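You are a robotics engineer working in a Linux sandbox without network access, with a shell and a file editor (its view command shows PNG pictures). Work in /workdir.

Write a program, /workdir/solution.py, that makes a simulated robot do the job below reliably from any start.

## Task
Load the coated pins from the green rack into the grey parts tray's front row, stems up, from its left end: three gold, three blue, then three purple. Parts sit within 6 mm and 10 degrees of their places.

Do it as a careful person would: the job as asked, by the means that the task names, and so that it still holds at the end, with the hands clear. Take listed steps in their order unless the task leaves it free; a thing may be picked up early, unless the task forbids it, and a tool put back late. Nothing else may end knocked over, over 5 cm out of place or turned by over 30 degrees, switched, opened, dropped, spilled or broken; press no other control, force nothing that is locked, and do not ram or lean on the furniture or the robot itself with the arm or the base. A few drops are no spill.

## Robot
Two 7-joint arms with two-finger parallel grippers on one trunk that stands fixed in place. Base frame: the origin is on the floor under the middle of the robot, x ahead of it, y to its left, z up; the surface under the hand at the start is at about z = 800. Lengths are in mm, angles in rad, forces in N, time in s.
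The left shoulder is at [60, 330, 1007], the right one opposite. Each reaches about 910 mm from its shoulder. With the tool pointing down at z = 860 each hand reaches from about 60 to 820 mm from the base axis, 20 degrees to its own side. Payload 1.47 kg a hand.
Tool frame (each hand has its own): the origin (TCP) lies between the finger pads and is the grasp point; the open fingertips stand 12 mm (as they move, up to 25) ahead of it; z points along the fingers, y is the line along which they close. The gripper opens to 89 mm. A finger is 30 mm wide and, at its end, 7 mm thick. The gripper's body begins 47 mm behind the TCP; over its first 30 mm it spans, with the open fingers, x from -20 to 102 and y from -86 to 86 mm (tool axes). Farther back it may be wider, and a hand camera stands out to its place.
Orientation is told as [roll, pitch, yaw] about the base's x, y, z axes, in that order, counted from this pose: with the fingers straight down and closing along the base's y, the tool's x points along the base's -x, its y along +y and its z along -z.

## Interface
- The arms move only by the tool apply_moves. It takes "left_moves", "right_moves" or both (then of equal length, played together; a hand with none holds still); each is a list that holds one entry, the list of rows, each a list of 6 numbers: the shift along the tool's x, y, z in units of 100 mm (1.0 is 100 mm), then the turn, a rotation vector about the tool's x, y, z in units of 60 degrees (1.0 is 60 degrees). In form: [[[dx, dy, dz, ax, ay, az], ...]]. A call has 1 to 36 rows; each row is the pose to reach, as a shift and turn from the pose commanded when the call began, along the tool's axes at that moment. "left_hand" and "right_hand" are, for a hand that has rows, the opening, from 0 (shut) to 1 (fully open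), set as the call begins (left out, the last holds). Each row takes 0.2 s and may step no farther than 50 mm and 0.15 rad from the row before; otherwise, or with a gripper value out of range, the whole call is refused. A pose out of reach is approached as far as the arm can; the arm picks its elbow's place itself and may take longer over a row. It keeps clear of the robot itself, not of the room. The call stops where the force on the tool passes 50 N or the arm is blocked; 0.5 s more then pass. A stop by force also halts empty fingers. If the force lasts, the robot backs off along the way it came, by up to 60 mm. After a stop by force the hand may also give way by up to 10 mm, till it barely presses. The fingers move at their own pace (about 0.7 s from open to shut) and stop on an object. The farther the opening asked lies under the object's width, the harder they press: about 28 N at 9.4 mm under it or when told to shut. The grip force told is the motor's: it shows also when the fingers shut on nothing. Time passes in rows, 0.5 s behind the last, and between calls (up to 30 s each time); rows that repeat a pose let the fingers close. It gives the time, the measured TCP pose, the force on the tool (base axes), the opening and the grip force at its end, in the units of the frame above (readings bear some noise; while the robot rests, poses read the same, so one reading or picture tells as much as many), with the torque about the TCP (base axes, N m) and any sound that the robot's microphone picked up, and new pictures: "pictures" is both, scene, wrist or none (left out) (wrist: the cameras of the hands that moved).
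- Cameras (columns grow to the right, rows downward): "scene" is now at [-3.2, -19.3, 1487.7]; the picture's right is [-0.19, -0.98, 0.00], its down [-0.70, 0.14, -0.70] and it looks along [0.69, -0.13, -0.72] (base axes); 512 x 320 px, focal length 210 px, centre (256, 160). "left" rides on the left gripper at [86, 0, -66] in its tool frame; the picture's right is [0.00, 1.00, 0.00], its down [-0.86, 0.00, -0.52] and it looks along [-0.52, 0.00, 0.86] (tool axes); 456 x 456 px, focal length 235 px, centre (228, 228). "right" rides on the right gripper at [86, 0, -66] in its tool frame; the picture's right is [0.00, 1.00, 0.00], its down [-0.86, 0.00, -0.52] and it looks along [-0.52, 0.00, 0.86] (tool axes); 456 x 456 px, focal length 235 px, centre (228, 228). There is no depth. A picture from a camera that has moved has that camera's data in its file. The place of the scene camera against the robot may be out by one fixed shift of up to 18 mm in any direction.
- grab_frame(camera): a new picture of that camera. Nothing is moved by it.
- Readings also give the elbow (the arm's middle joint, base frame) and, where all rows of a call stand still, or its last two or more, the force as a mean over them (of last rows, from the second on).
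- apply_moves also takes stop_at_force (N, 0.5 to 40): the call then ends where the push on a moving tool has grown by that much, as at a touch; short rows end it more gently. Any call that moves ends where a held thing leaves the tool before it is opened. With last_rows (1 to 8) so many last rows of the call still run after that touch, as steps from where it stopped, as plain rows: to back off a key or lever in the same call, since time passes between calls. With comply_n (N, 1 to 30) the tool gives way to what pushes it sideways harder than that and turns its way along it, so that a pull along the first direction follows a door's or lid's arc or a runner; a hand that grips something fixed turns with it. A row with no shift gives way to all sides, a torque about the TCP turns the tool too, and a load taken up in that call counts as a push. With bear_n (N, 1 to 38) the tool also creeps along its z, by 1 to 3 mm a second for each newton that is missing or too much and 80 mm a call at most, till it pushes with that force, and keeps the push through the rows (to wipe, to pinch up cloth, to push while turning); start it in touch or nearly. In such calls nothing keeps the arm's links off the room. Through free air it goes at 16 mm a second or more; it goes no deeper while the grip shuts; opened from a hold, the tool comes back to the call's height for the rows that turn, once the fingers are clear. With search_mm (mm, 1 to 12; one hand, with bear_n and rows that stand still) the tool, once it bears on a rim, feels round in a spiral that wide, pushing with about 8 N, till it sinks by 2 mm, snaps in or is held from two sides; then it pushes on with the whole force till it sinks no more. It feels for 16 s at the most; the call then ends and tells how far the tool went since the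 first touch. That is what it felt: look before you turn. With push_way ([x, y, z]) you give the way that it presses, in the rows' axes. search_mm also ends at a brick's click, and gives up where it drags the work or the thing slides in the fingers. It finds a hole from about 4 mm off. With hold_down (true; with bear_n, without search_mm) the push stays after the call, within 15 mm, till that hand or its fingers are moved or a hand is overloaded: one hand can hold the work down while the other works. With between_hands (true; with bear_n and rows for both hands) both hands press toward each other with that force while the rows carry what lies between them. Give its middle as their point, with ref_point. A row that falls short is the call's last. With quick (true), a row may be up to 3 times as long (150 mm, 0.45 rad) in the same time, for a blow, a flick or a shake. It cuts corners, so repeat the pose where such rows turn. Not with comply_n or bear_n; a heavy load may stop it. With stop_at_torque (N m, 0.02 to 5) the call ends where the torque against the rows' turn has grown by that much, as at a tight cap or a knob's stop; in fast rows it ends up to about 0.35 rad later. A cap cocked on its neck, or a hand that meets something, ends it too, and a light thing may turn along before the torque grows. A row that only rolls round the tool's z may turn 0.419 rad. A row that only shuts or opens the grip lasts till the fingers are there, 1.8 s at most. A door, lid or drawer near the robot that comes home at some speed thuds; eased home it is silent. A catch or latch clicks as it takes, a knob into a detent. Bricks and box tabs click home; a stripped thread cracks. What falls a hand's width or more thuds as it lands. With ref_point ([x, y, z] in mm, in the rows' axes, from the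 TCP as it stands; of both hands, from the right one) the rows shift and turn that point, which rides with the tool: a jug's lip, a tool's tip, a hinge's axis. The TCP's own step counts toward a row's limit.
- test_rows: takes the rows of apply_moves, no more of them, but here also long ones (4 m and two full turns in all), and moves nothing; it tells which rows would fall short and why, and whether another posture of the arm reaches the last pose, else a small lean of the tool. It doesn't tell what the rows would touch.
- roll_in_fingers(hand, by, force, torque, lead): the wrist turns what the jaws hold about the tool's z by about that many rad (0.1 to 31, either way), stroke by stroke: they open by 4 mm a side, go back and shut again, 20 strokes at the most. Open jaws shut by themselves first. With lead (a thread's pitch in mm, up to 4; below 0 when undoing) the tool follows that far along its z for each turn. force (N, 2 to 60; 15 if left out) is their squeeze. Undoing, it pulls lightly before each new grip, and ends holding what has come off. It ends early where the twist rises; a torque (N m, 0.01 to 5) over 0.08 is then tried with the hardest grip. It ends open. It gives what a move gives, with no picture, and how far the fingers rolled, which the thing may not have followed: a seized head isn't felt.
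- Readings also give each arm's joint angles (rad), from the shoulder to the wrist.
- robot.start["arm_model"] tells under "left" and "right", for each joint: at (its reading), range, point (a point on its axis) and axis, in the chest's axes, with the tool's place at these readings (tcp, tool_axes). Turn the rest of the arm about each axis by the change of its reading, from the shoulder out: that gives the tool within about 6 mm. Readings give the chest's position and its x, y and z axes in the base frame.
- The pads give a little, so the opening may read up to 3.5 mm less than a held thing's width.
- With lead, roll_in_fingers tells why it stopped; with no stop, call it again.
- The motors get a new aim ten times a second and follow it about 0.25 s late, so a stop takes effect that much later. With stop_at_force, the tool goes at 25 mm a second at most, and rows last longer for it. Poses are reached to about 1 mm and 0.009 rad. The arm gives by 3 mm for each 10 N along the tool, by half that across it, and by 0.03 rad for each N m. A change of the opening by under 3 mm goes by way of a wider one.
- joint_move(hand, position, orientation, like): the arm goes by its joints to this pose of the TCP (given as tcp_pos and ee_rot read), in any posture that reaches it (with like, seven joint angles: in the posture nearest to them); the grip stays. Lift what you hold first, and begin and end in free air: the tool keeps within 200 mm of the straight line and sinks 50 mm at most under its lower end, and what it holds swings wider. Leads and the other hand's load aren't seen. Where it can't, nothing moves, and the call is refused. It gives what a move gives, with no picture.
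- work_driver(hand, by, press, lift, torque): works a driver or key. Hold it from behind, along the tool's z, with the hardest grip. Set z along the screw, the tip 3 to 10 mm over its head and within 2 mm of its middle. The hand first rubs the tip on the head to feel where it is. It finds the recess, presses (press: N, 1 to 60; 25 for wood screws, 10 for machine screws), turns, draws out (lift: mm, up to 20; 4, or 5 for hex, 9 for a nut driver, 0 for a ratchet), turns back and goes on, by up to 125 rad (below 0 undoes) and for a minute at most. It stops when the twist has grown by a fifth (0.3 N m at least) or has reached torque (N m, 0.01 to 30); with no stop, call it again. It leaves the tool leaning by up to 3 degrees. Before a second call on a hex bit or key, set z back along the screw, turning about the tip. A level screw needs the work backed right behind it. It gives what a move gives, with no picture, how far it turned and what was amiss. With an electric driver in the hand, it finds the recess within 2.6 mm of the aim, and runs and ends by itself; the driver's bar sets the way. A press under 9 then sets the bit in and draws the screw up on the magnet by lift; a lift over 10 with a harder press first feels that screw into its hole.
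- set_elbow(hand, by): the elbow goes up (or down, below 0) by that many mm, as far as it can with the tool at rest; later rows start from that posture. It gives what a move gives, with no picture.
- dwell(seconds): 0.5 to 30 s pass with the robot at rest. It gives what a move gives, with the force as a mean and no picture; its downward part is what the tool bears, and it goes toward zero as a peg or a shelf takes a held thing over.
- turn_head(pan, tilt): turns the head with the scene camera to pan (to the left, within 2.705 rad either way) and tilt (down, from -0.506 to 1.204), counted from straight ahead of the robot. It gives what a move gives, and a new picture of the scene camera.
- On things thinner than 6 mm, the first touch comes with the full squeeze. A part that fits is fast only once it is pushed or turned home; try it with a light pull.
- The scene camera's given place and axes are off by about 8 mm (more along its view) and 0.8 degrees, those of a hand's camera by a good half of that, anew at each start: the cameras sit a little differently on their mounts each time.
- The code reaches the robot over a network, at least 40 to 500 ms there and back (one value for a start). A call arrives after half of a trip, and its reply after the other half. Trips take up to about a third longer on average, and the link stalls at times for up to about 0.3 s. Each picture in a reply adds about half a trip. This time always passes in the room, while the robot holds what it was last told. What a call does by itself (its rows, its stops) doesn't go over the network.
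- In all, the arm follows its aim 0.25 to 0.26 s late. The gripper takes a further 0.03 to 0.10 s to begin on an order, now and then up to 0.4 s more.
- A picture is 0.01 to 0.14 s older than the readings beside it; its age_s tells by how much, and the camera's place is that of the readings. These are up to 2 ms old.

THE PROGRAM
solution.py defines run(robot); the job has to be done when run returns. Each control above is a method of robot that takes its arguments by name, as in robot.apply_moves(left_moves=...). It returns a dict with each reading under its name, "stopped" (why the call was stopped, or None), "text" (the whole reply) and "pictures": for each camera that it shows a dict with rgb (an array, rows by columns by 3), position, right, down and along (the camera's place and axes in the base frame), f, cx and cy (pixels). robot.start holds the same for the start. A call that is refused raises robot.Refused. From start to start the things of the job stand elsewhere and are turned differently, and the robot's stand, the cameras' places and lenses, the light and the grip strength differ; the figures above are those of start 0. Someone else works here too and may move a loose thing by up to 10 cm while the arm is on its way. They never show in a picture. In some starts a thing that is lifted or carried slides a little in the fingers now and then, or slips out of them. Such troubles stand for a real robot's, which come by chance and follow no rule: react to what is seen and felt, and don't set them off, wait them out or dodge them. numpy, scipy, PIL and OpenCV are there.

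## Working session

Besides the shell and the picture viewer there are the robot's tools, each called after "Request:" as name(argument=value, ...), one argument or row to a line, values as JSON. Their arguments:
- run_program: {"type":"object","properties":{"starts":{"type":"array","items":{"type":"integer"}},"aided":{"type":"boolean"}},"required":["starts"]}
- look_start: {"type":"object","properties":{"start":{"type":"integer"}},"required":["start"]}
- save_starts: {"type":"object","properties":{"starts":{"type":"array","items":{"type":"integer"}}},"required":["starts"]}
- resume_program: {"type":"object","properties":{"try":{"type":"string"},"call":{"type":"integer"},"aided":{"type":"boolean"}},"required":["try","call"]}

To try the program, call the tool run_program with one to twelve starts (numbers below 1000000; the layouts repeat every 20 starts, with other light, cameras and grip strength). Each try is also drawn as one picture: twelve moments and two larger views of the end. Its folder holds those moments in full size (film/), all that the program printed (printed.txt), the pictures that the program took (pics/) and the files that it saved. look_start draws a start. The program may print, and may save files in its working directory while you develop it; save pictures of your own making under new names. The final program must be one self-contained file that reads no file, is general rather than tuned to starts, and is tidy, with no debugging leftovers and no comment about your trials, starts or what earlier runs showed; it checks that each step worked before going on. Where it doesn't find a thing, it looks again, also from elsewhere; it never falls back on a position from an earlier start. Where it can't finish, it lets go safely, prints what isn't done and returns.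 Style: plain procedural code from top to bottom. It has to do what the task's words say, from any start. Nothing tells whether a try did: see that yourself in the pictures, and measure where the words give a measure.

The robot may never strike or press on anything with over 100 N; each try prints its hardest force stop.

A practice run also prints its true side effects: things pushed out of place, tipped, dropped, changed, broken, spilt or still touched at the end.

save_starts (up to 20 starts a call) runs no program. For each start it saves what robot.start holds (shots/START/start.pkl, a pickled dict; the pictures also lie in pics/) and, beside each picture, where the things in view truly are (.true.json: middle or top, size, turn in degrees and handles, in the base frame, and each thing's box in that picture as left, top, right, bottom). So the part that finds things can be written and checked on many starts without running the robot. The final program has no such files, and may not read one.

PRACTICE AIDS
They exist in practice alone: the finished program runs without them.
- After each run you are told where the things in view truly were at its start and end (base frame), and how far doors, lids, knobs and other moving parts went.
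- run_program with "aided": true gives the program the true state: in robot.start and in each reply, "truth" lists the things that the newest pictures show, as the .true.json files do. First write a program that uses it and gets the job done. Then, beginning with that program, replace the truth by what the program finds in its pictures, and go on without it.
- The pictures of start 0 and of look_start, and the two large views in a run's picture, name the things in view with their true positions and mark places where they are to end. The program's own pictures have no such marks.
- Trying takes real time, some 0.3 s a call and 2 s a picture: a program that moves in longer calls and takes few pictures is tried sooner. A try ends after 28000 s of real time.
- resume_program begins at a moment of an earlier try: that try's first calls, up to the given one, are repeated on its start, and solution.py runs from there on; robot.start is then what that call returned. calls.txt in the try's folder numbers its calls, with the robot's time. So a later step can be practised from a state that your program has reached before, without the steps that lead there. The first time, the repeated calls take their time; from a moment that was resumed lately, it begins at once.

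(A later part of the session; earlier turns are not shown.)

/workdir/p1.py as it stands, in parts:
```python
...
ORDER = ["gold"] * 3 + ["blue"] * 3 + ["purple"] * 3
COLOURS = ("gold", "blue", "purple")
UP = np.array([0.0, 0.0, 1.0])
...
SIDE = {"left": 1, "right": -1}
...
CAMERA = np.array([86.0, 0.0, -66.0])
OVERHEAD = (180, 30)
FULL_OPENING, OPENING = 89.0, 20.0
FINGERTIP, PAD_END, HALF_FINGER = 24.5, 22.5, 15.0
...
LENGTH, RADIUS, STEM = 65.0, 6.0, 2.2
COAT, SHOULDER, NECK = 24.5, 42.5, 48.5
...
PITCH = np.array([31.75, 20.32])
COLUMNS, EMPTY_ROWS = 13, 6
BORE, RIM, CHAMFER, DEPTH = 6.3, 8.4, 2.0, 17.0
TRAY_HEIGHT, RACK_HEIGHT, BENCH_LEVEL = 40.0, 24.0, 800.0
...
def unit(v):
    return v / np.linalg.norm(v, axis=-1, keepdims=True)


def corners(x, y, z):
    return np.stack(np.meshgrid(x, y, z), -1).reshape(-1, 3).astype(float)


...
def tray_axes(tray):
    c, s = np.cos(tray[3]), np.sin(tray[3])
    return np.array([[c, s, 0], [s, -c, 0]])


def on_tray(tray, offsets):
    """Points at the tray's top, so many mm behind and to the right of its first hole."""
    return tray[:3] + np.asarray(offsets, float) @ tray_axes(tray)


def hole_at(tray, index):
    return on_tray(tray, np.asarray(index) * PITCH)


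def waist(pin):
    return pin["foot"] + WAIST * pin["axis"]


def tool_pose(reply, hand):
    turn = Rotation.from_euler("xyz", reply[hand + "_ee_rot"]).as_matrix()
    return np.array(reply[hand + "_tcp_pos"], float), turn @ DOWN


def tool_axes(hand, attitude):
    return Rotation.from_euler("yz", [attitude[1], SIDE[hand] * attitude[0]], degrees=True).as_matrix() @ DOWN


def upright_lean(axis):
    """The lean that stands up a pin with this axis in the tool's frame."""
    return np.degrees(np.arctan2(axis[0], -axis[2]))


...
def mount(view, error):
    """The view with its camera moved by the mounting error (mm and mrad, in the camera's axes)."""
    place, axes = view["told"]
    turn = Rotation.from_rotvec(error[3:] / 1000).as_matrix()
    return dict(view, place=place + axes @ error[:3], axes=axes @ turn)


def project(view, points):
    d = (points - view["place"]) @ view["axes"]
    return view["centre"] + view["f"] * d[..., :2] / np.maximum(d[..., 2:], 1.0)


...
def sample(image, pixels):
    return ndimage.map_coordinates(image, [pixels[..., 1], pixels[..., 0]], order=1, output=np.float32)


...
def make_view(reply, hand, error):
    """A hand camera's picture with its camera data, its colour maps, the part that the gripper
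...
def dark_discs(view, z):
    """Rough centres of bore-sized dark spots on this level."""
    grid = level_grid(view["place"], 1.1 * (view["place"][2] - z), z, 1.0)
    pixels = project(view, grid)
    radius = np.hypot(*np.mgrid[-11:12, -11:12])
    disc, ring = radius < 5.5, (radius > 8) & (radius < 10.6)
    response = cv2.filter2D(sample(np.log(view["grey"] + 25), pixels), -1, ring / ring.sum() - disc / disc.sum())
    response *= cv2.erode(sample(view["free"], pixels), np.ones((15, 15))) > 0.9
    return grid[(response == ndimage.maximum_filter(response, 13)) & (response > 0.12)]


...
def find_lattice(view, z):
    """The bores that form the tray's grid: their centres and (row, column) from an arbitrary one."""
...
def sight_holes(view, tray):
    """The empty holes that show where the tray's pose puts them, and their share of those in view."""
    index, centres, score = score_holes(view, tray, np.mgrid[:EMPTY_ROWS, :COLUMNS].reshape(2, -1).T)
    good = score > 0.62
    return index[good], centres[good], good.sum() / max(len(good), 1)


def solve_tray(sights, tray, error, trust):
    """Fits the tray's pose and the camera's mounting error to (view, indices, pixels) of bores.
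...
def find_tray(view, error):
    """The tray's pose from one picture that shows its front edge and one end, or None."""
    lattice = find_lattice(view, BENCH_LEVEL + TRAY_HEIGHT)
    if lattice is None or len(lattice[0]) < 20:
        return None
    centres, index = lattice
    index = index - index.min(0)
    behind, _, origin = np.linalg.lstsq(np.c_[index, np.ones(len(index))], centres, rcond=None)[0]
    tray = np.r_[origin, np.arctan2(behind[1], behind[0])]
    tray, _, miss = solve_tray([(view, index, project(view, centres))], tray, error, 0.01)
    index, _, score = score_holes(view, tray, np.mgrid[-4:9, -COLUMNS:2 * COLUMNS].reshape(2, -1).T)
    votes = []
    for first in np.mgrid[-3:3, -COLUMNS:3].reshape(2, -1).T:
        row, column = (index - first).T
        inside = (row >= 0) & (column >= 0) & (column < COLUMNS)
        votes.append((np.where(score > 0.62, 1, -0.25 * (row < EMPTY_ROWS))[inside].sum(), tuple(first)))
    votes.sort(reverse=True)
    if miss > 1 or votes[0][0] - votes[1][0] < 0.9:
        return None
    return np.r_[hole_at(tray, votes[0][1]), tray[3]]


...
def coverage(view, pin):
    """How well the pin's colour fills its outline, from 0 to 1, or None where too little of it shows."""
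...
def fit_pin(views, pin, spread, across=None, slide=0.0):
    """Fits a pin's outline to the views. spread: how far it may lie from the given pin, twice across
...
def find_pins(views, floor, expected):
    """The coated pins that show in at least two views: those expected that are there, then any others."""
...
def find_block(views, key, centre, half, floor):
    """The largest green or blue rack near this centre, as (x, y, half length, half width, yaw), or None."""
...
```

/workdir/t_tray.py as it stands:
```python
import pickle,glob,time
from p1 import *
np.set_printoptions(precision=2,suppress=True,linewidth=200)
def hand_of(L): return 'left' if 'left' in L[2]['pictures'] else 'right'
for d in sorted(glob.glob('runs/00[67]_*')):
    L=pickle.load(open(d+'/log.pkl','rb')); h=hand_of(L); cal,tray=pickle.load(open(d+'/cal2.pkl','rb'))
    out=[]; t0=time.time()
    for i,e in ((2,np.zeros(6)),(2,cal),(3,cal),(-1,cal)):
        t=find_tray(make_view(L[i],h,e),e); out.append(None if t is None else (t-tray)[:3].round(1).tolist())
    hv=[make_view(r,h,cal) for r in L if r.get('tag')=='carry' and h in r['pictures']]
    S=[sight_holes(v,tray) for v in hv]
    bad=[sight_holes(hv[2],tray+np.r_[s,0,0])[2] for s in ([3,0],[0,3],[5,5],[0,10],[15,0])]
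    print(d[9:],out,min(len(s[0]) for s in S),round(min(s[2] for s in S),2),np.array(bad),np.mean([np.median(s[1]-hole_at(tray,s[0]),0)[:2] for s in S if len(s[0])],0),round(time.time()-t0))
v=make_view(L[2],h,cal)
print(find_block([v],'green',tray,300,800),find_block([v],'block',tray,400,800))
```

View /workdir/m.png

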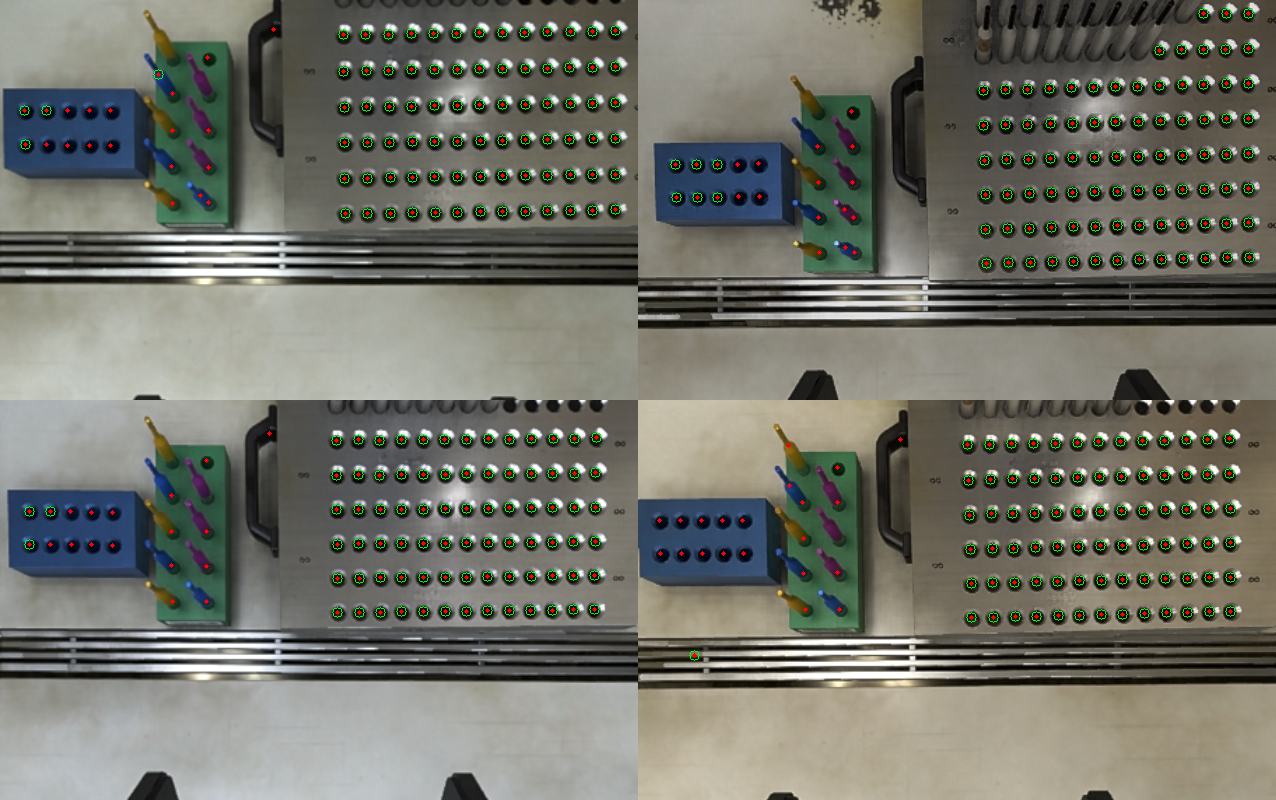

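```bash
cd /workdir; python3 - <<'E'
s=open('p1.py').read()
s=s.replace('''    response *= cv2.erode(sample(view["free"], pixels), np.ones((15, 15))) > 0.9
''','''    plain = view["free"] - sum(view[c] for c in COLOURS + ("green",))
    response *= cv2.erode(sample(cv2.GaussianBlur(plain, (0, 0), 1), pixels), np.ones((13, 13))) > 0.4
''')
s=s.replace("index = index - index.min(0)","index = index - np.round(np.median(index, axis=0))")
s=s.replace("np.mgrid[-4:9, -COLUMNS:2 * COLUMNS]","np.mgrid[-9:9, -COLUMNS:COLUMNS + 1]")
s=s.replace("np.mgrid[-3:3, -COLUMNS:3]","np.mgrid[-8:2, -COLUMNS:2]")
open('p1.py','w').write(s)
E
python3 t_tray.py | cut -c1-110 | head -12
cat > p2.py <<'E'


# ---------------------------------------------------------------- moving

def reach(hand, tcp, attitude):
    """How many mm the arm has to spare at this pose."""
    fingers = tool_axes(hand, attitude)[:, 2]
    wrist = tcp - 247 * fingers - [60, 330 * SIDE[hand], 1007]
    along = wrist @ fingers
    return 649 - np.hypot(along, np.linalg.norm(wrist - along * fingers) - 76)


def pose_now(job, hand):
    tcp, tool = tool_pose(job["reply"], hand)
    turn = SIDE[hand] * np.degrees(np.arctan2(-tool[0, 1], tool[1, 1]))
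    turn = job["turn"][hand] + (turn - job["turn"][hand] + 180) % 360 - 180
    return tcp, np.array([turn, np.degrees(np.arctan2(tool[2, 0], -tool[2, 2]))])


def path_through(job, hand, stops, step, swing):
    """Poses from the present one through the stops, at most so many mm and degrees apart."""
    path = [pose_now(job, hand)]
    for tcp, attitude in stops:
        start, first = path[-1]
        count = max(1, int(np.ceil(max(np.linalg.norm(tcp - start) / step, np.linalg.norm(attitude - first) / swing))))
        path += [(start + (tcp - start) * k / count, first + (attitude - first) * k / count) for k in range(1, count + 1)]
    return path[1:]


def rows_for(job, hand, path):
    here, tool = tool_pose(job["reply"], hand)
    rows = [np.r_[tool.T @ (tcp - here) / 100, Rotation.from_matrix(tool.T @ tool_axes(hand, attitude)).as_rotvec() * 3 / np.pi]
            for tcp, attitude in path]
    return {hand + "_moves": [np.array(rows).tolist()]}


def move(job, hand, stops, opening=None, look=False, step=35, touch=None):
    """Goes through (tcp, attitude) stops. touch: the force that ends the move. True if it ran to its end."""
    path = path_through(job, hand, stops, step, 7)
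    path.append(path[-1])
    options = {} if touch is None else {"stop_at_force": touch}
    if opening is not None:
        options[hand + "_hand"] = opening / FULL_OPENING
    for part in np.array_split(np.arange(len(path)), (len(path) + 35) // 36):
        last = part[-1] == len(path) - 1
        rows = rows_for(job, hand, [path[k] for k in part])
        job["reply"] = job["robot"].apply_moves(pictures="wrist" if look and last else "none", **rows, **options)
        job["turn"][hand] = (path[part[0]][1][0] + path[part[-1]][1][0]) / 2
        job["turn"][hand] = pose_now(job, hand)[1][0]
        if job["reply"]["stopped"]:
            return False
    return np.linalg.norm(pose_now(job, hand)[0] - path[-1][0]) < 12


def shift(job, hand, by, **options):
    tcp, attitude = pose_now(job, hand)
    return move(job, hand, [(tcp + by, attitude)], **options)


def settle(job, hand, tcp, attitude):
    """Takes out the last small error of a move."""
    for _ in range(3):
        here, now = pose_now(job, hand)
        if np.linalg.norm((here - tcp)[:2]) < 0.4 and np.abs(now - attitude).max() < 0.6:
            break
        if not move(job, hand, [(tcp, attitude)], touch=6):
            break


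def safe_height(job):
    """The TCP's height at which the fingers, and a pin in them, pass over all pins."""
    return job["tray"][2] + (125 if job["held"] else 90)


def route(job, start, goal):
    """Stops that lead up, across at a safe height and down to the goal."""
    height = safe_height(job)
    return [(np.r_[tcp[:2], max(tcp[2], height)], attitude) for tcp, attitude in (start, goal)] + [goal]


def travel(job, hand, tcp, attitude, **options):
    return move(job, hand, route(job, pose_now(job, hand), (tcp, attitude)), **options)


def park(job, hand):
    return travel(job, hand, np.array([300, 330 * SIDE[hand], 1120]), (0, 0))


def current_view(job, hand):
    if hand not in job["reply"]["pictures"]:
        job["reply"] = dict(job["reply"], pictures=job["robot"].grab_frame(camera=hand)["pictures"])
    return make_view(job["reply"], hand, job["error"].get(hand, np.zeros(6)))


def look_from(job, hand, camera, attitude=OVERHEAD):
    """A view with the hand's camera at this place, or as near to it as the arm reaches with ease."""
    tcp = camera - tool_axes(hand, attitude) @ CAMERA
    while reach(hand, tcp, attitude) < 25:
        tcp = tcp + 10 * unit(np.array([200, 200 * SIDE[hand], tcp[2]]) - tcp)
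    travel(job, hand, tcp, attitude, look=True, opening=None if job["held"] else OPENING)
    return current_view(job, hand)


# ---------------------------------------------------------------- finding things

def floor_level(job):
    return job["tray"][2] - TRAY_HEIGHT


def locate_tray(job, hand):
    """Looks for the tray, first over where it was last seen, then along the front of the bay."""
    error = job["error"].get(hand, np.zeros(6))
    spots = [on_tray(job["tray"], offset) + 250 * UP for offset in ((10, 70), (-10, 140))] if job["tray_seen"] else []
    spots += [np.array([x, y * SIDE[hand], 1130]) for x in (490, 580) for y in (20, -130, 200)]
    for spot in spots:
        tray = find_tray(look_from(job, hand, spot), error)
        if tray is not None:
            if job["tray_seen"] and hand in job["error"]:
                tray[2] = job["tray"][2]
            job["tray"], job["tray_seen"] = tray, True
            return True
    return False


def calibrate(job, hand):
    """Finds how the hand's camera really sits, and the tray's exact pose, from views of the bores."""
    for spot in ((50, 70), (70, 20)):
        tray, error, sights = job["tray"], np.zeros(6), []
        for attitude, height in (((180, 30), 240), ((180, 5), 175), ((135, 15), 180), ((90, 25), 185), ((50, 5), 175)):
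            side = tool_axes(hand, attitude)[:, 0] * [1, 1, 0]
            view = mount(look_from(job, hand, on_tray(tray, spot) + height * UP + (30 - attitude[1]) * 2 * side, attitude), error)
            lattice = find_lattice(view, tray[2])
            if lattice is None:
                continue
            centres, index = lattice
            index = index + np.round(np.median((centres - tray[:3]) @ tray_axes(tray).T / PITCH - index, axis=0))
            sights.append((view, index, project(view, centres)))
            tray, error, _ = solve_tray(sights, tray, np.zeros(6), 4.0)
        if len(sights) < 4:
            continue
        views = [mount(view, error) for view, _, _ in sights]
        sights = [(view, index, project(view, centres))
                  for view in views for index, centres, _ in [sight_holes(view, tray)]]
        tray, error, miss = solve_tray(sights, tray, error, 10.0)
        if miss < 0.6 and sum(len(index) >= 8 for _, index, _ in sights) >= 4:
            job["tray"], job["error"][hand] = tray, error
            return True
        locate_tray(job, hand)
    return False


def use_hand(job, hand):
    """Makes this the working hand, with the other one out of its way and its camera calibrated."""
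    if hand != job["hand"]:
        park(job, job["hand"])
        job["hand"] = hand
    return hand in job["error"] or calibrate(job, hand)


def seat_of(job, index):
    return hole_at(job["tray"], index) - DEPTH * UP


def survey(job, centre):
    """Looks round this point from three sides, and renews what is known of the pins that show there."""
    hand, floor = job["hand"], floor_level(job)
    centre = np.r_[centre[:2], floor]
    views = [look_from(job, hand, centre + offset) for offset in ((-35, 0, 240), (-95, 70, 235), (-95, -70, 235))]
    seated = [dict(colour=colour, foot=seat_of(job, (0, k)), axis=UP) for k, colour in enumerate(ORDER)]
    near, far = [], []
    for pin in job["pins"]:
        shows = sum(coverage(view, pin) is not None for view in views) >= 2
        (near if shows and np.linalg.norm((waist(pin) - centre)[:2]) < 130 else far).append(pin)
    found = find_pins(views, floor, seated + far + near)
    for pin in found:
        pin["range"] = np.linalg.norm((waist(pin) - centre)[:2])
    job["pins"] = far + [pin for pin in found if pin["range"] < 220
                         and all(np.linalg.norm(waist(pin) - waist(other)) > 12 for other in far)]
    return views


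def survey_rack(job):
    """Finds the green rack round the tray, then its pins and the racks' outlines."""
    floor = floor_level(job)
    for offset in ((40, -90), (40, -300), (-130, 60), (40, 260), (220, -150)):
        view = look_from(job, job["hand"], on_tray(job["tray"], offset) + 270 * UP)
        rack = find_block([view], "green", view["place"], 300, floor)
        if rack is None:
            continue
        views = survey(job, np.array(rack[:2]))
        blocks = [find_block(views, key, rack, 200, floor) for key in ("green", "block")]
        if blocks[0] is not None:
            job["racks"] = [block for block in blocks if block is not None]
            return True
    return False


def lacking(job):
    return [colour for colour in COLOURS if sum(pin["colour"] == colour for pin in job["pins"]) < ORDER.count(colour)]


def search(job, centre):
    """Looks here, and then all round the tray, till every pin is accounted for."""
    offsets = ((60, -120), (50, 90), (-130, 90), (-130, -120), (200, -120), (60, -300), (60, 260), (-270, 0), (-150, -330))
    spots = [on_tray(job["tray"], offset) for offset in offsets]
    for spot in [centre] + sorted(spots, key=lambda spot: np.linalg.norm(spot - centre)):
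        survey(job, spot)
        for pin in job["pins"]:
            if pin["range"] > (100 if pin["axis"][2] > 0.999 else 50) and place_of(job, pin) is None:
                survey(job, waist(pin))
                break
        if not lacking(job):
            break


def place_of(job, pin):
    """The place in the front row that this pin rightly fills, or None."""
    for k, colour in enumerate(ORDER):
        off = pin["foot"] - seat_of(job, (0, k))
        if pin["colour"] == colour and np.hypot(*off[:2]) < 3 and abs(off[2]) < 4.5 and pin["axis"][2] > 0.99:
            return k
    return None


def open_places(job):
    filled = {place_of(job, pin) for pin in job["pins"]}
    return [k for k in range(len(ORDER)) if k not in filled]


# ---------------------------------------------------------------- planning

def obstacles(job, without):
    """What stands about, as upright columns: x, y, half length, half width, yaw, rounding and top."""
    tray, floor = job["tray"], floor_level(job)
    columns = [(*tray[:2], 2000, 2000, 0, 0, floor)] + [(*rack, 0, floor + RACK_HEIGHT) for rack in job["racks"]]
    plate, handles, steel_pins = (127, 117, 142, 167, 0), (127, 117, 66, 212, -4), (222, 122, 39, 129, LENGTH - DEPTH)
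    for behind, right, length, width, height in (plate, handles, steel_pins):
        columns.append((*on_tray(tray, (behind, right))[:2], length, width, tray[3], 0, tray[2] + height))
    for pin in job["pins"]:
        if pin is not without:
            standing = abs(pin["axis"][2])
            for h in (0, NECK - 3, LENGTH) if standing > 0.99 else np.linspace(2, LENGTH - 1, 14):
                x, y, z = pin["foot"] + h * pin["axis"]
                radius = RADIUS if h < NECK else STEM
                columns.append((x, y, 0, 0, 0, radius, z + radius * np.sqrt(1 - min(standing, 1) ** 2)))
    return np.array(columns)


def clearance(columns, points):
    points = points[points[:, 2] < max(columns[:, 6].max(), points[:, 2].min()) + 8]
    x, y, length, width, yaw, rounding, top = columns.T
    dx, dy, above = points[:, :1] - x, points[:, 1:2] - y, points[:, 2:] - top
    a = np.abs(dx * np.cos(yaw) + dy * np.sin(yaw)) - length
    b = np.abs(dy * np.cos(yaw) - dx * np.sin(yaw)) - width
    beside = np.hypot(np.maximum(a, 0), np.maximum(b, 0)) + np.minimum(np.maximum(a, b), 0) - rounding
    return (np.hypot(np.maximum(beside, 0), np.maximum(above, 0)) + np.minimum(np.maximum(beside, above), 0)).min()


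def gripper_points():
    """Points that fill the gripper, for openings from a pin's width to OPENING, in the tool's frame."""
    inner, outer, f = RADIUS, OPENING / 2, HALF_FINGER
    boxes = [((-27, 27), (-60, 60), (-130, -45), 7), ((64, 106), (-18, 18), (-130, -45), 7),
             ((-50, -27), (-22, 22), (-145, -80), 7), ((-50, 50), (-50, 50), (-200, -130), 12),
             ((-65, 65), (-65, 65), (-300, -200), 22)]
    for s in (1, -1):
        boxes += [((-f, f), (s * inner, s * (outer + 7)), (5, FINGERTIP), 3.3),
                  ((-f, f), (s * inner, s * (outer + 12)), (-18, 5), 4),
                  ((-f, f), (s * inner, s * (outer + 18)), (-26, -18), 4),
                  ((-f, f), (s * inner, s * (outer + 30)), (-45, -26), 5)]
    return np.concatenate([corners(*(np.linspace(a, b, int(abs(b - a) / step) + 2) for a, b in box))
                           for *box, step in boxes])


GRIPPER = gripper_points()


def pose_cost(job, hand, tcp, attitude, columns):
    """How awkward this pose is, or None if the arm can't take it or the gripper would touch something."""
    tool = tool_axes(hand, attitude)
    wrist = tcp - 247 * tool[:, 2]
    bearing = np.degrees(np.arctan2(SIDE[hand] * wrist[1] - 330, wrist[0] - 60))
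    beside_tray = (wrist - job["tray"][:3]) @ tray_axes(job["tray"])[1]
    spare = min(reach(hand, tcp, attitude), reach(hand, np.r_[tcp[:2], job["tray"][2] + 125], attitude))
    if spare < 12 or not -10 < attitude[0] - bearing < 320 or not -480 < beside_tray < 300:
        return None
    points = GRIPPER @ tool.T + tcp
    if clearance(columns, points) < 0.2:
        return None
    return 2 * max(0, 4 - clearance(columns, points + 4 * UP)) + 0.3 * max(0, 30 - spare)


def grips(hand, pin):
    """Ways to hold a pin: (cost, attitude, the pin's foot and axis in the tool's frame)."""
    if abs(pin["axis"][2]) > 0.99:
        attitudes = [(turn, lean) for turn in (180, 150, 210, 120, 90, 240) for lean in (0, 8, 15, 22, 30, 38)]
    else:
        heading = SIDE[hand] * np.degrees(np.arctan2(-pin["axis"][1], -pin["axis"][0]))
        attitudes = [(turn, lean) for turn in heading + np.arange(-360, 541, 180) if -75 < turn < 340
                     for lean in (-35, -25, -17, -10, -5, 0, 10, 20, 30, 40)]
    for attitude in attitudes:
        axis = unit(tool_axes(hand, attitude).T @ pin["axis"] * [1, 0, 1])
        normal = np.array([-axis[2], 0, axis[0]])
        for bare in (DEPTH + 2.5, 15, 11.5):
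            for beyond in (8, 6.5, 5, 4, 3, 2, 1, 0, -1, -2.5, -4, -6):
                foot = FINGERTIP * UP - beyond * np.sign(normal[2] + 0.5) * normal - (bare + HALF_FINGER * abs(axis[0])) * axis
                body = foot + np.outer(np.arange(0.5, SHOULDER), axis)
                hold = np.sum((np.abs(body[:, 0]) < HALF_FINGER - 1) & (body[:, 2] < PAD_END - 0.5))
                if hold >= 7:
                    cost = max(0, 21 - hold) + 1.2 * (DEPTH + 2.5 - bare) + 0.04 * abs(attitude[0] - 180) + 0.1 * abs(beyond)
                    yield cost, attitude, foot, axis


def lowest_finger(foot, axis):
    """How far above a held pin's foot the fingers end."""
    return (FINGERTIP * UP - foot) @ axis - HALF_FINGER * abs(axis[0])


def destinations(job, hand, place, foot, axis):
    """Where to put a pin held like this, best first: (cost, hole or None, tcp, attitude). The choices are
    its place, a spare hole in which to take it anew from above, and lying on the bench."""
    lean = upright_lean(axis)
    if -20 < lean < 86:
        short = max(0, DEPTH + 2 - lowest_finger(foot, axis))
        spare = [(row, column) for row in (0, 1) for column in (place + 2, place + 3) if column < COLUMNS]
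        for cost, hole in [(0, (0, place))] + [(20 + k, hole) for k, hole in enumerate(spare)]:
            for turn in (90, 270, 180, 150, 210, 120) if lean < 45 else (180, 160, 200, 135, 225, 90):
                attitude = (turn, lean)
                tcp = seat_of(job, hole) + short * UP - tool_axes(hand, attitude) @ foot
                yield cost + 0.3 * max(0, lean - 75) + (8 if turn == 270 else 0), hole, tcp, attitude
    attitude = (180, lean - 90) if lean > 0 else (0, lean + 90)
    if -50 < attitude[1] < 70:
        tool = tool_axes(hand, attitude)
        for right in (-60, 40):
            tcp = on_tray(job["tray"], (-170, right))
            lowest = min((GRIPPER @ tool.T)[:, 2].min(), (tool @ foot)[2] - RADIUS)
            yield 50, None, np.r_[tcp[:2], floor_level(job) + 1 - lowest], attitude


def best_destination(job, hand, place, foot, axis, columns, only_bench=False):
    best = None
    for cost, hole, tcp, attitude in destinations(job, hand, place, foot, axis):
        if (best is not None and cost >= best["cost"]) or (only_bench and hole is not None):
            continue
        if hole is not None and clearance(columns, hole_at(job["tray"], hole)[None] + 12 * UP) < RADIUS + 1:
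            continue
        extra = pose_cost(job, hand, tcp, attitude, columns)
        if extra is not None and (best is None or cost + extra < best["cost"]):
            best = dict(cost=cost + extra, hole=hole, tcp=tcp, attitude=attitude)
    return best


def in_reach(job, hand, poses):
    stops, start = [], pose_now(job, hand)
    for pose in poses:
        stops += route(job, start, pose)
        start = pose
    rows = rows_for(job, hand, path_through(job, hand, stops, 1000, 45))
    return "fall short" not in job["robot"].test_rows(**rows)["text"]


def plan_for(job, pin, place):
    """The best hand, grip and destination for bringing this pin to this place, or None."""
    columns = obstacles(job, pin)
    options = [(cost + (0 if hand == job["hand"] else 25), hand, *grip) for hand in SIDE for cost, *grip in grips(hand, pin)]
    failed = [(hand, attitude) for hand, attitude, spot in job["failed"] if np.linalg.norm(spot - waist(pin)) < 4]
    plans = []
    for cost, hand, attitude, foot, axis in sorted(options, key=lambda option: option[0]):
        if len(plans) > 12 or (plans and cost > plans[0]["cost"] + 3):
            break
        tcp = pin["foot"] - tool_axes(hand, attitude) @ foot
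        extra = pose_cost(job, hand, tcp, attitude, columns)
        goal = None if extra is None else best_destination(job, hand, place, foot, axis, columns)
        if goal is not None:
            extra += 15 * sum(h == hand and np.abs(np.subtract(a, attitude)).max() < 8 for h, a in failed)
            plans.append(dict(cost=cost + extra + goal["cost"], hand=hand, pin=pin, place=place, foot=foot,
                              tcp=tcp, attitude=attitude, goal=goal))
            plans.sort(key=lambda plan: plan["cost"])
    for plan in plans:
        if in_reach(job, plan["hand"], [(plan["tcp"], plan["attitude"]), (plan["goal"]["tcp"], plan["goal"]["attitude"])]):
            return plan
    return None


def next_plan(job):
    """A plan for the first open place for which a pin can be had. Strays go before the rack's pins."""
    rack = np.r_[job["racks"][0][:2], floor_level(job)]
    for place in open_places(job):
        pins = [pin for pin in job["pins"] if pin["colour"] == ORDER[place] and place_of(job, pin) is None]
        pins.sort(key=lambda pin: (pin["axis"][2] > 0.99 and np.linalg.norm(pin["foot"] - rack) < 90, pin["foot"][0]))
        for pin in pins:
            plan = plan_for(job, pin, place)
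            if plan is not None:
                return plan
    return None
E
```

```text
start0 [[2.6, 5.8, 5.4], [-0.4, 0.1, -0.0], [-0.0, -0.1, -0.3], [-0.4, -0.4, -0.2]] 12 0.76 [0.23 0.17 0.   0.
start3 [[-1.9, 4.7, 5.3], [-0.1, -0.0, -0.1], [0.2, 0.0, 0.1], [0.0, 0.2, -0.6]] 27 1.0 [0. 0. 0. 0. 0.] [-0.1
start1 [[3.3, 3.1, -12.3], [-0.3, 0.1, -0.0], [0.1, 0.1, -0.0], [-0.0, -0.2, -0.2]] 33 1.0 [0.53 0.14 0.   0. 
start10 [[3.4, 1.8, -13.0], [-0.3, 0.0, -0.1], [0.0, 0.0, 0.0], [-0.1, -0.2, -0.1]] 0 0.0 [0.   0.11 0.   0.  
start11 [[0.4, 6.5, 1.1], [0.3, -0.1, -0.5], [0.1, -0.1, -0.3], [0.3, 0.2, -0.4]] 27 0.97 [0. 0. 0. 0. 0.] [ 0
start2 [[8.6, -2.3, -0.9], [-0.2, 0.1, 0.0], None, [0.1, -0.2, -0.2]] 9 0.9 [0. 0. 0. 0. 0.] [-0.05  0.24] 3
start4 [[2.3, 0.8, -5.6], [-0.1, 0.0, 0.0], [0.0, -0.0, -0.1], [0.2, -0.1, -0.3]] 11 0.81 [0.05 0.   0.   0.  
start5 [[0.7, -0.3, -4.1], [-0.2, 0.0, -0.2], [0.5, 0.1, -0.0], [0.1, -0.0, -0.2]] 29 0.97 [0.  0.1 0.  0.  0.
start6 [[6.3, 3.6, -1.1], [-0.1, -0.1, -0.2], [0.1, -0.0, -0.2], [-0.1, -0.4, -0.3]] 13 0.87 [0.   0.67 0.   0
start7 [[-0.7, -3.0, 11.7], [-0.5, 0.2, 0.5], [0.2, 0.1, 0.1], [-0.4, -0.2, -0.3]] 29 0.92 [0. 0. 0. 0. 0.] [-
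start8 [[7.3, -6.2, 3.6], [-0.1, 0.1, 0.0], None, [-0.1, 0.0, -0.2]] 12 0.71 [0. 0. 0. 0. 0.] [-0.11  0.13] 3
start9 [[-2.4, -3.7, 0.9], [-0.2, -0.0, -0.0], [0.2, -0.1, -0.2], [-0.2, -0.1, -0.7]] 30 0.98 [0.   0.12 0.   
```

```bash
cd /workdir; cat > p3.py <<'E'


# ---------------------------------------------------------------- handling a pin

def set_fingers(job, hand, opening):
    rows = {hand + "_moves": [[[0.0] * 6] * 2], hand + "_hand": opening / FULL_OPENING}
    job["reply"] = job["robot"].apply_moves(**rows)
    return job["reply"][hand + "_opening"]


def still_held(job, hand):
    if job["reply"][hand + "_opening"] < 2:
        job["held"] = None
    return job["held"] is not None


def held_pin(job, hand):
    tcp, tool = tool_pose(job["reply"], hand)
    held = job["held"]
    return dict(held, foot=tcp + tool @ held["foot"], axis=tool @ held["axis"])


def hold_as(job, hand, pin, width):
    tcp, tool = tool_pose(job["reply"], hand)
    job["held"] = dict(colour=pin["colour"], width=width, foot=tool.T @ (pin["foot"] - tcp) * [1, 0, 1],
                       axis=unit(tool.T @ pin["axis"] * [1, 0, 1]))


def pose_for(job, hand, foot, turn):
    """The pose that stands the held pin upright with its foot here."""
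    attitude = (turn, upright_lean(job["held"]["axis"]))
    return foot - tool_axes(hand, attitude) @ job["held"]["foot"], attitude


def let_go(job, hand):
    set_fingers(job, hand, OPENING)
    job["held"] = None
    shift(job, hand, 25 * UP, step=12)
    shift(job, hand, 50 * UP, look=True)


def take(job, plan):
    """Checks from close by that the pin is where it was seen, grips it and draws it up."""
    hand, pin, attitude = plan["hand"], plan["pin"], plan["attitude"]
    if not travel(job, hand, plan["tcp"] + 55 * UP, attitude, opening=OPENING, look=True):
        return False
    view = current_view(job, hand)
    tool = tool_axes(hand, attitude)
    standing = abs(pin["axis"][2]) > 0.99
    seen = fit_pin(pin["views"] + [view], pin, [3, 3, 0.3, 0.02, 0.02] if standing else [3, 3, 3, 0.1, 3], tool[:, 1])
    cover = coverage(view, seen)
    if cover is not None and cover < 0.5:
        return False
    tcp = seen["foot"] - tool @ plan["foot"]
    settle(job, hand, tcp + 55 * UP, attitude)
    if not move(job, hand, [(tcp - (0 if standing else 1) * UP, attitude)], step=5, touch=5):
        shift(job, hand, 0.5 * UP)
    if pose_now(job, hand)[0][2] < tcp[2] + 3.5:
        hold_as(job, hand, seen, 2 * RADIUS)
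        if abs(set_fingers(job, hand, 0) - 2 * RADIUS) < 2.5 and shift(job, hand, 22 * UP, step=5, touch=15):
            job["pins"] = [other for other in job["pins"] if other is not pin]
            return True
    let_go(job, hand)
    return False


def measure_slide(job, hand):
    """Looks at a pin that has slid down to its stem, against the empty part of the tray."""
    tcp, attitude = pose_now(job, hand)
    beside = (tcp - job["tray"][:3]) @ tray_axes(job["tray"])[1]
    travel(job, hand, on_tray(job["tray"], (50, beside)) + 125 * UP, attitude, look=True)
    if not still_held(job, hand):
        return
    view = current_view(job, hand)
    view = dict(view, free=np.ones_like(view["free"]), block=np.zeros_like(view["block"]))
    across = tool_pose(job["reply"], hand)[1][:, 1]
    fits = [fit_pin([view], held_pin(job, hand), [0.1, 0.5, 12, 6, 0.1], across, slide) for slide in (0, -12, -20, -28)]
    hold_as(job, hand, max(fits, key=lambda fit: fit["match"]), job["reply"][hand + "_opening"])


def walled_in(job, hand):
    """Feels whether the held pin's foot is in a hole: lifted a little, it then can't move sideways."""
    shift(job, hand, 3 * UP)
    tcp, attitude = pose_now(job, hand)
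    walls = []
    for side in (3.5, -3.5):
        if move(job, hand, [(tcp + side * tool_axes(hand, attitude)[:, 1], attitude)], step=0.7, touch=3):
            return False
        walls.append(pose_now(job, hand)[0])
    move(job, hand, [(np.mean(walls, 0), attitude)])
    return still_held(job, hand)


def carry_over(job, hand, hole, turn):
    """Carries the held pin over the tray's empty rows to above this hole. Gives the hole's middle as
    seen from there, or None if the pin is gone or the tray can't be found."""
    for _ in range(3):
        goal = pose_for(job, hand, hole_at(job["tray"], hole) + 45 * UP, turn)
        stops = route(job, pose_now(job, hand), goal)
        behind = stops[1][0] + 35 * tray_axes(job["tray"])[0]
        if np.linalg.norm((stops[0][0] - stops[1][0])[:2]) > 70 and reach(hand, behind, goal[1]) > 10:
            stops.insert(1, (behind, goal[1]))
        arrived = move(job, hand, stops, look=True)
        if not still_held(job, hand):
            return None
        if not arrived:
            continue
        index, centres, share = sight_holes(current_view(job, hand), job["tray"])
        if share is None:
            return hole_at(job["tray"], hole)
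        off = np.median(centres - hole_at(job["tray"], index), axis=0) if share > 0.5 else None
        if off is not None and np.linalg.norm(off) < 1.5:
            return hole_at(job["tray"], hole) + off
        if not follow_tray(job):
            return None
    return None


def seat(job, hand, hole, turn):
    """Lowers the held pin into this hole. True once its foot is felt to be in."""
    middle, nudge = None, np.zeros(3)
    for aside in (0, 0, 0, 2.5, -2.5, 5, -5):
        if not still_held(job, hand):
            return False
        if middle is None:
            middle = carry_over(job, hand, hole, turn)
            if middle is None:
                return False
        if job["reply"][hand + "_opening"] < job["held"]["width"] - 1.5:
            measure_slide(job, hand)
            middle, nudge = None, np.zeros(3)
            continue
        target = middle + nudge + aside * unit(tool_axes(hand, (turn, 0))[:, 0])
        firm = job["held"]["width"] > 2 * RADIUS - 1.5
        tcp, attitude = pose_for(job, hand, target + (7 if firm else 14) * UP, turn)
        settle(job, hand, np.r_[tcp[:2], pose_now(job, hand)[0][2]], attitude)
        if move(job, hand, [(tcp, attitude)], step=5, touch=4):
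            settle(job, hand, tcp, attitude)
            depth = min(DEPTH + 2, lowest_finger(job["held"]["foot"], job["held"]["axis"]) - 1)
            move(job, hand, [pose_for(job, hand, target - depth * UP, turn)], step=3, touch=5 if firm else 3)
        if not still_held(job, hand):
            return False
        push = np.array(job["reply"][hand + "_wrist_force"]) * [1, 1, 0]
        sunk = middle[2] - held_pin(job, hand)["foot"][2]
        if sunk > 8 and job["reply"][hand + "_opening"] > 2 * RADIUS - 1.5:
            return True
        if walled_in(job, hand):
            shift(job, hand, -4 * UP, step=2, touch=3)
            return still_held(job, hand)
        if job["held"] is not None and sunk < 0:
            job["held"]["foot"] = job["held"]["foot"] + sunk * job["held"]["axis"]
        if np.linalg.norm(push) > 2:
            nudge = nudge + 1.2 * unit(push)
        shift(job, hand, 8 * UP)
    return False


def lay_down(job, hand):
    """Lays the held pin flat on the bench in front of the tray. Gives the spot."""
    held = job["held"]
    goal = best_destination(job, hand, 0, held["foot"], held["axis"], obstacles(job, None), only_bench=True)
    if goal is None:
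        goal = dict(tcp=on_tray(job["tray"], (-170, 0)) - (TRAY_HEIGHT - FINGERTIP) * UP, attitude=(180, 0))
    travel(job, hand, goal["tcp"] + 50 * UP, goal["attitude"])
    if still_held(job, hand):
        move(job, hand, [(goal["tcp"], goal["attitude"])], step=4, touch=3)
    spot = pose_now(job, hand)[0]
    let_go(job, hand)
    return spot


def put(job, plan):
    """Brings the held pin where the plan says. True if it is then seen in its place."""
    hand, hole, colour = plan["hand"], plan["goal"]["hole"], plan["pin"]["colour"]
    if hole is None or not seat(job, hand, hole, plan["goal"]["attitude"][0]):
        job["spot"] = pose_now(job, hand)[0] if job["held"] is None else lay_down(job, hand)
        return False
    let_go(job, hand)
    job["spot"] = seat_of(job, hole)
    if hole != (0, plan["place"]):
        return False
    pin = dict(colour=colour, foot=job["spot"], axis=UP, range=0.0)
    if fit_pin([current_view(job, hand)], pin, [0.1, 0.1, 0.1, 0.02, 0.02])["match"] < 0.55:
        return False
    job["pins"].append(pin)
    return True


# ---------------------------------------------------------------- the job

def follow_tray(job):
    """Finds the tray anew; the pins in their places go along with it."""
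    placed = [(pin, place_of(job, pin)) for pin in job["pins"]]
    found = locate_tray(job, job["hand"])
    for pin, place in placed:
        if place is not None:
            pin["foot"] = seat_of(job, (0, place))
    return found


def look_again(job):
    """Takes stock after something unforeseen: the tray, the rack, and any pin that is unaccounted for."""
    follow_tray(job)
    job["pins"] = [pin for pin in job["pins"] if place_of(job, pin) is not None]
    survey_rack(job)
    search(job, job["spot"])


def set_up(job):
    """Finds the tray, picks the hand that reaches the work best, calibrates it and finds the pins."""
    for hand in SIDE:
        park(job, hand)
    for hand in SIDE:
        if hand != job["hand"]:
            park(job, job["hand"])
            job["hand"] = hand
        if locate_tray(job, hand):
            break
    else:
        return "the tray was not found"
    work = [on_tray(job["tray"], offset) + 30 * UP for offset in ((0, 170), (150, -160))]
    hands = sorted(SIDE, key=lambda hand: -min(reach(hand, point, (180, 15)) for point in work))
    if not any(use_hand(job, hand) for hand in hands):
        return "no hand camera could be calibrated on the tray"
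    if not survey_rack(job):
        return "the green rack was not found"
    job["spot"] = np.r_[job["racks"][0][:2], floor_level(job)]
    if lacking(job):
        search(job, job["spot"])
    return None


def load_tray(job):
    """Fills the places from the left. Gives what went wrong, or None once the row is seen to be complete."""
    fruitless = 0
    for _ in range(36):
        if not open_places(job):
            follow_tray(job)
            job["spot"] = hole_at(job["tray"], (0, len(ORDER) // 2))
            survey(job, job["spot"])
            if not open_places(job):
                return None
            search(job, job["spot"])
            continue
        plan = next_plan(job)
        if plan is None:
            fruitless += 1
            if fruitless > 2:
                return "no further pin could be found and gripped"
            look_again(job)
        elif plan["hand"] != job["hand"]:
            job["spot"] = waist(plan["pin"])
            if not use_hand(job, plan["hand"]):
                return "the other hand's camera could not be calibrated"
            look_again(job)
        elif not take(job, plan):
            job["spot"] = waist(plan["pin"])
            job["failed"].append((plan["hand"], plan["attitude"], job["spot"]))
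            look_again(job)
        elif not put(job, plan):
            look_again(job)
    return "the attempts were used up"


def run(robot):
    job = dict(robot=robot, reply=robot.start, hand="left", turn=dict(left=0.0, right=0.0), error={},
               tray=np.array([0, 0, BENCH_LEVEL + TRAY_HEIGHT, 0]), tray_seen=False,
               racks=[], pins=[], held=None, spot=None, failed=[])
    try:
        trouble = set_up(job) or load_tray(job)
    except robot.Refused as refusal:
        trouble = f"a call was refused ({refusal})"
    if job["held"] is not None:
        lay_down(job, job["hand"])
    park(job, job["hand"])
    if trouble is None:
        print("All nine pins are seen in their places.")
    else:
        print(f"Not done, as {trouble}. Still open, counted from the left:",
              ", ".join(f"place {k + 1} ({ORDER[k]})" for k in open_places(job)) or "the last check")
E
python3 - <<'E'
s=open('/workdir/p1.py').read()
s=s.replace('''    """The empty holes that show where the tray's pose puts them, and their share of those in view."""''','''    """The empty holes that show where the tray's pose puts them, and their share of those in view
    (None if hardly any are in view)."""''')
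s=s.replace("return index[good], centres[good], good.sum() / max(len(good), 1)","return index[good], centres[good], good.mean() if len(good) >= 6 else None")
open('/workdir/p1.py','w').write(s)
E
cat > devtail.py <<'E'


# ==== DEV ====
import pickle, time, traceback
_LOG = []
def _fmt(x):
    if isinstance(x, np.ndarray): return str(np.round(x, 1).tolist())
    if isinstance(x, (float, np.floating)): return str(round(float(x), 2))
    if isinstance(x, (tuple, list)): return '(' + ' '.join(_fmt(y) for y in x) + ')'
    if isinstance(x, dict): return '{' + ' '.join(k + '=' + _fmt(v) for k, v in x.items() if k not in ('views', 'robot', 'reply', 'told', 'grey', 'pin')) + '}' if 'grey' not in x else 'view'
    return str(x)
def _say(*a):
    open('out.txt', 'a').write(' '.join(_fmt(x) for x in a) + '\n')
_STACK = []
class _Proxy:
    def __init__(s, robot): s.r = robot; s.start = robot.start; s.Refused = robot.Refused; s.n = 0
    def __getattr__(s, name):
        f = getattr(s.r, name)
        def g(**k):
            r = f(**k); s.n += 1
            if name == 'test_rows':
                if 'short' in r['text']: _say(s.n, 'test', r['text'][:200])
                return r
            _LOG.append(dict(r, tag='/'.join(_STACK), n=s.n))
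            if name == 'apply_moves':
                h = 'left' if 'left_moves' in k else 'right'
                p, R = tool_pose(r, h)
                _say(s.n, '/'.join(_STACK[-2:]), h[0], 't', r['time_s'], p, 'F', np.array(r[h + '_wrist_force']), 'op', r[h + '_opening'], r[h + '_gripper_force'], (r['stopped'] or '')[:75], [k[:40] for k in r if 'reach' in k or 'sound' in k or 'hear' in k] or '')
            return r
        return g
def _wrap(name, show=None):
    f = globals()[name]
    def g(*a, **k):
        _STACK.append(name); t = time.process_time()
        try: r = f(*a, **k)
        finally: _STACK.pop()
        _say('  <', name, _fmt(r) if show is None else show(a, r), 'cpu', round(time.process_time() - t, 1))
        return r
    globals()[name] = g
def _pins(job): return ' '.join(p['colour'][0] + _fmt(p['foot'] + 32.5 * p['axis']) + ('' if p['axis'][2] > 0.9999 else _fmt(p['axis'] * 100)) + '%.2f' % p.get('match', 0) for p in job['pins'])
_wrap('locate_tray', lambda a, r: (r, a[0]['tray'][:3], np.degrees(a[0]['tray'][3])))
_wrap('calibrate', lambda a, r: (r, a[0]['tray'][:3], a[0]['error']))
_wrap('survey', lambda a, r: _pins(a[0]))
_wrap('survey_rack', lambda a, r: (r, a[0]['racks']))
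_wrap('measure_slide', lambda a, r: a[0]['held'])
_wrap('take', lambda a, r: (r, a[0]['held']))
for _n in ('next_plan', 'put', 'seat', 'walled_in', 'carry_over', 'lay_down', 'let_go', 'search', 'settle', 'park'): _wrap(_n)
_run = run
def run(robot):
    try: _run(_Proxy(robot))
    except Exception: _say(traceback.format_exc()); raise
    finally: pickle.dump([robot.start] + _LOG, open('log.pkl', 'wb'))
E
cat > build.sh <<'E'
cd /workdir; cat p1.py p2.py p3.py > main.py; cat main.py "$@" > solution.py; python3 -c "import solution"
E
sh build.sh devtail.py
cat > t_plan.py <<'E'
from main import *
import main,time
np.set_printoptions(precision=1,suppress=True,linewidth=200)
main.in_reach=lambda *a:True
for dx,dy,h in ((0,0,'right'),(0,150,'left'),(50,50,'right'),(50,150,'left')):
    P=[(544,21,0),(612,21,0),(680,21,0),(544,-13,1),(578,21,1),(646,21,1),(578,-13,2),(612,-13,2),(646,-13,2)]
    job=dict(hand=h,tray=np.array([531.2+dx,-141.6+dy,840,0.0175]),racks=[(612+dx,4+dy,86,36,0),(615+dx,120+dy,38,63,0)],failed=[],held=None,
      pins=[dict(colour=COLOURS[c],foot=np.array([x+dx,y+dy,808.]),axis=UP) for x,y,c in P])
    work = [on_tray(job["tray"], offset) + 30 * UP for offset in ((0, 170), (150, -160))]
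    print({hand:min(reach(hand, point, (180, 15)) for point in work).round() for hand in SIDE})
    for k in range(9):
        t=time.time(); p=next_plan(job)
        print(dx,dy,k,p['hand'],p['pin']['foot'],p['attitude'],p['foot'],p['goal']['hole'],np.array(p['goal']['attitude']),round(p['cost'],1),round(time.time()-t,1))
        p['pin']['foot']=seat_of(job,(0,k))
E
python3 t_plan.py
```

```text
{'left': np.float64(-43.0), 'right': np.float64(61.0)}
0 0 0 right [544.  21. 808.] (180, 0) [-1.  0. 44.] (0, 0) [90.  0.] 1.1 0.6
0 0 1 right [612.  21. 808.] (180, 0) [ 4.  0. 44.] (0, 1) [90.  0.] 1.5 1.2
0 0 2 right [680.  21. 808.] (180, 8) [-0.5  0.  46.2] (0, 2) [90.  8.] 7.8 1.3
0 0 3 right [544. -13. 808.] (180, 0) [ 4.  0. 44.] (0, 3) [90.  0.] 1.4 1.4
0 0 4 right [578.  21. 808.] (180, 0) [ 4.  0. 44.] (0, 4) [90.  0.] 1.5 1.3
0 0 5 right [646.  21. 808.] (180, 8) [-0.5  0.  46.2] (0, 5) [90.  8.] 3.7 1.4
0 0 6 right [578. -13. 808.] (180, 0) [ 4.  0. 44.] (0, 6) [90.  0.] 1.4 1.3
0 0 7 right [612. -13. 808.] (180, 0) [ 4.  0. 44.] (0, 7) [90.  0.] 1.4 1.1
0 0 8 right [646. -13. 808.] (180, 0) [ 6.  0. 44.] (0, 8) [90.  0.] 1.9 1.2
{'left': np.float64(77.0), 'right': np.float64(-29.0)}
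0 150 0 left [544. 171. 808.] (180, 0) [-1.  0. 44.] (0, 0) [90.  0.] 1.1 0.8
0 150 1 left [612. 171. 808.] (180, 0) [-3.  0. 44.] (0, 1) [90.  0.] 1.4 1.0
0 150 2 left [680. 171. 808.] (180, 0) [-3.  0. 44.] (0, 2) [90.  0.] 1.3 1.1
0 150 3 left [544. 137. 808.] (180, 0) [-3.  0. 44.] (0, 3) [90.  0.] 1.3 1.0
0 150 4 left [578. 171. 808.] (180, 0) [-3.  0. 44.] (0, 4) [90.  0.] 1.4 0.9
0 150 5 left [646. 171. 808.] (180, 0) [-3.  0. 44.] (0, 5) [90.  0.] 1.4 0.8
0 150 6 left [578. 137. 808.] (180, 0) [-3.  0. 44.] (0, 6) [90.  0.] 1.3 0.8
0 150 7 left [612. 137. 808.] (180, 0) [-3.  0. 44.] (0, 7) [90.  0.] 2.7 1.1
0 150 8 left [646. 137. 808.] (180, 0) [-2.  0. 44.] (0, 8) [90.  0.] 8.1 1.4
{'left': np.float64(-31.0), 'right': np.float64(-8.0)}
50 50 0 right [594.  71. 808.] (180, 0) [ 6.  0. 44.] (0, 0) [90.  0.] 2.4 0.6
50 50 1 right [662.  71. 808.] (180, 15) [-5.1  0.  47.3] (0, 1) [90. 15.] 7.4 1.3
50 50 2 right [730.  71. 808.] (180, 30) [-12.6   0.   48.4] (0, 2) [90. 30.] 10.7 2.3
50 50 3 right [594.  37. 808.] (180, 0) [ 4.  0. 44.] (0, 3) [90.  0.] 1.4 1.1
50 50 4 right [628.  71. 808.] (180, 8) [-0.5  0.  46.2] (0, 4) [90.  8.] 3.7 1.4
50 50 5 right [696.  71. 808.] (180, 22) [-8.5  0.  48.2] (0, 5) [90. 22.] 8.5 1.7
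50 50 6 right [628.  37. 808.] (180, 0) [ 6.  0. 44.] (0, 6) [90.  0.] 4.8 1.2
50 50 7 right [662.  37. 808.] (180, 8) [-0.5  0.  46.2] (0, 7) [90.  8.] 5.9 1.5
50 50 8 right [696.  37. 808.] (180, 15) [-6.1  0.  47.1] (0, 8) [90. 15.] 11.0 1.2
{'left': np.float64(44.0), 'right': np.float64(-67.0)}
50 150 0 left [594. 171. 808.] (180, 0) [-1.  0. 44.] (0, 0) [90.  0.] 1.1 0.6
50 150 1 left [662. 171. 808.] (180, 0) [-3.  0. 44.] (0, 1) [90.  0.] 1.4 1.0
50 150 2 left [730. 171. 808.] (180, 8) [-9.4  0.  45. ] (0, 2) [90.  8.] 2.6 1.2
50 150 3 left [594. 137. 808.] (180, 0) [-3.  0. 44.] (0, 3) [90.  0.] 1.3 1.1
50 150 4 left [628. 171. 808.] (180, 0) [-3.  0. 44.] (0, 4) [90.  0.] 1.8 1.2
50 150 5 left [696. 171. 808.] (180, 0) [-3.  0. 44.] (0, 5) [90.  0.] 5.5 1.2
50 150 6 left [628. 137. 808.] (180, 8) [-9.4  0.  45. ] (0, 6) [90.  8.] 3.6 2.6
50 150 7 left [662. 137. 808.] (180, 15) [-13.8   0.   45. ] (0, 7) [90. 15.] 4.5 3.4
50 150 8 left [696. 137. 808.] (180, 15) [-13.8   0.   45. ] (0, 8) [90. 15.] 6.4 8.7
```

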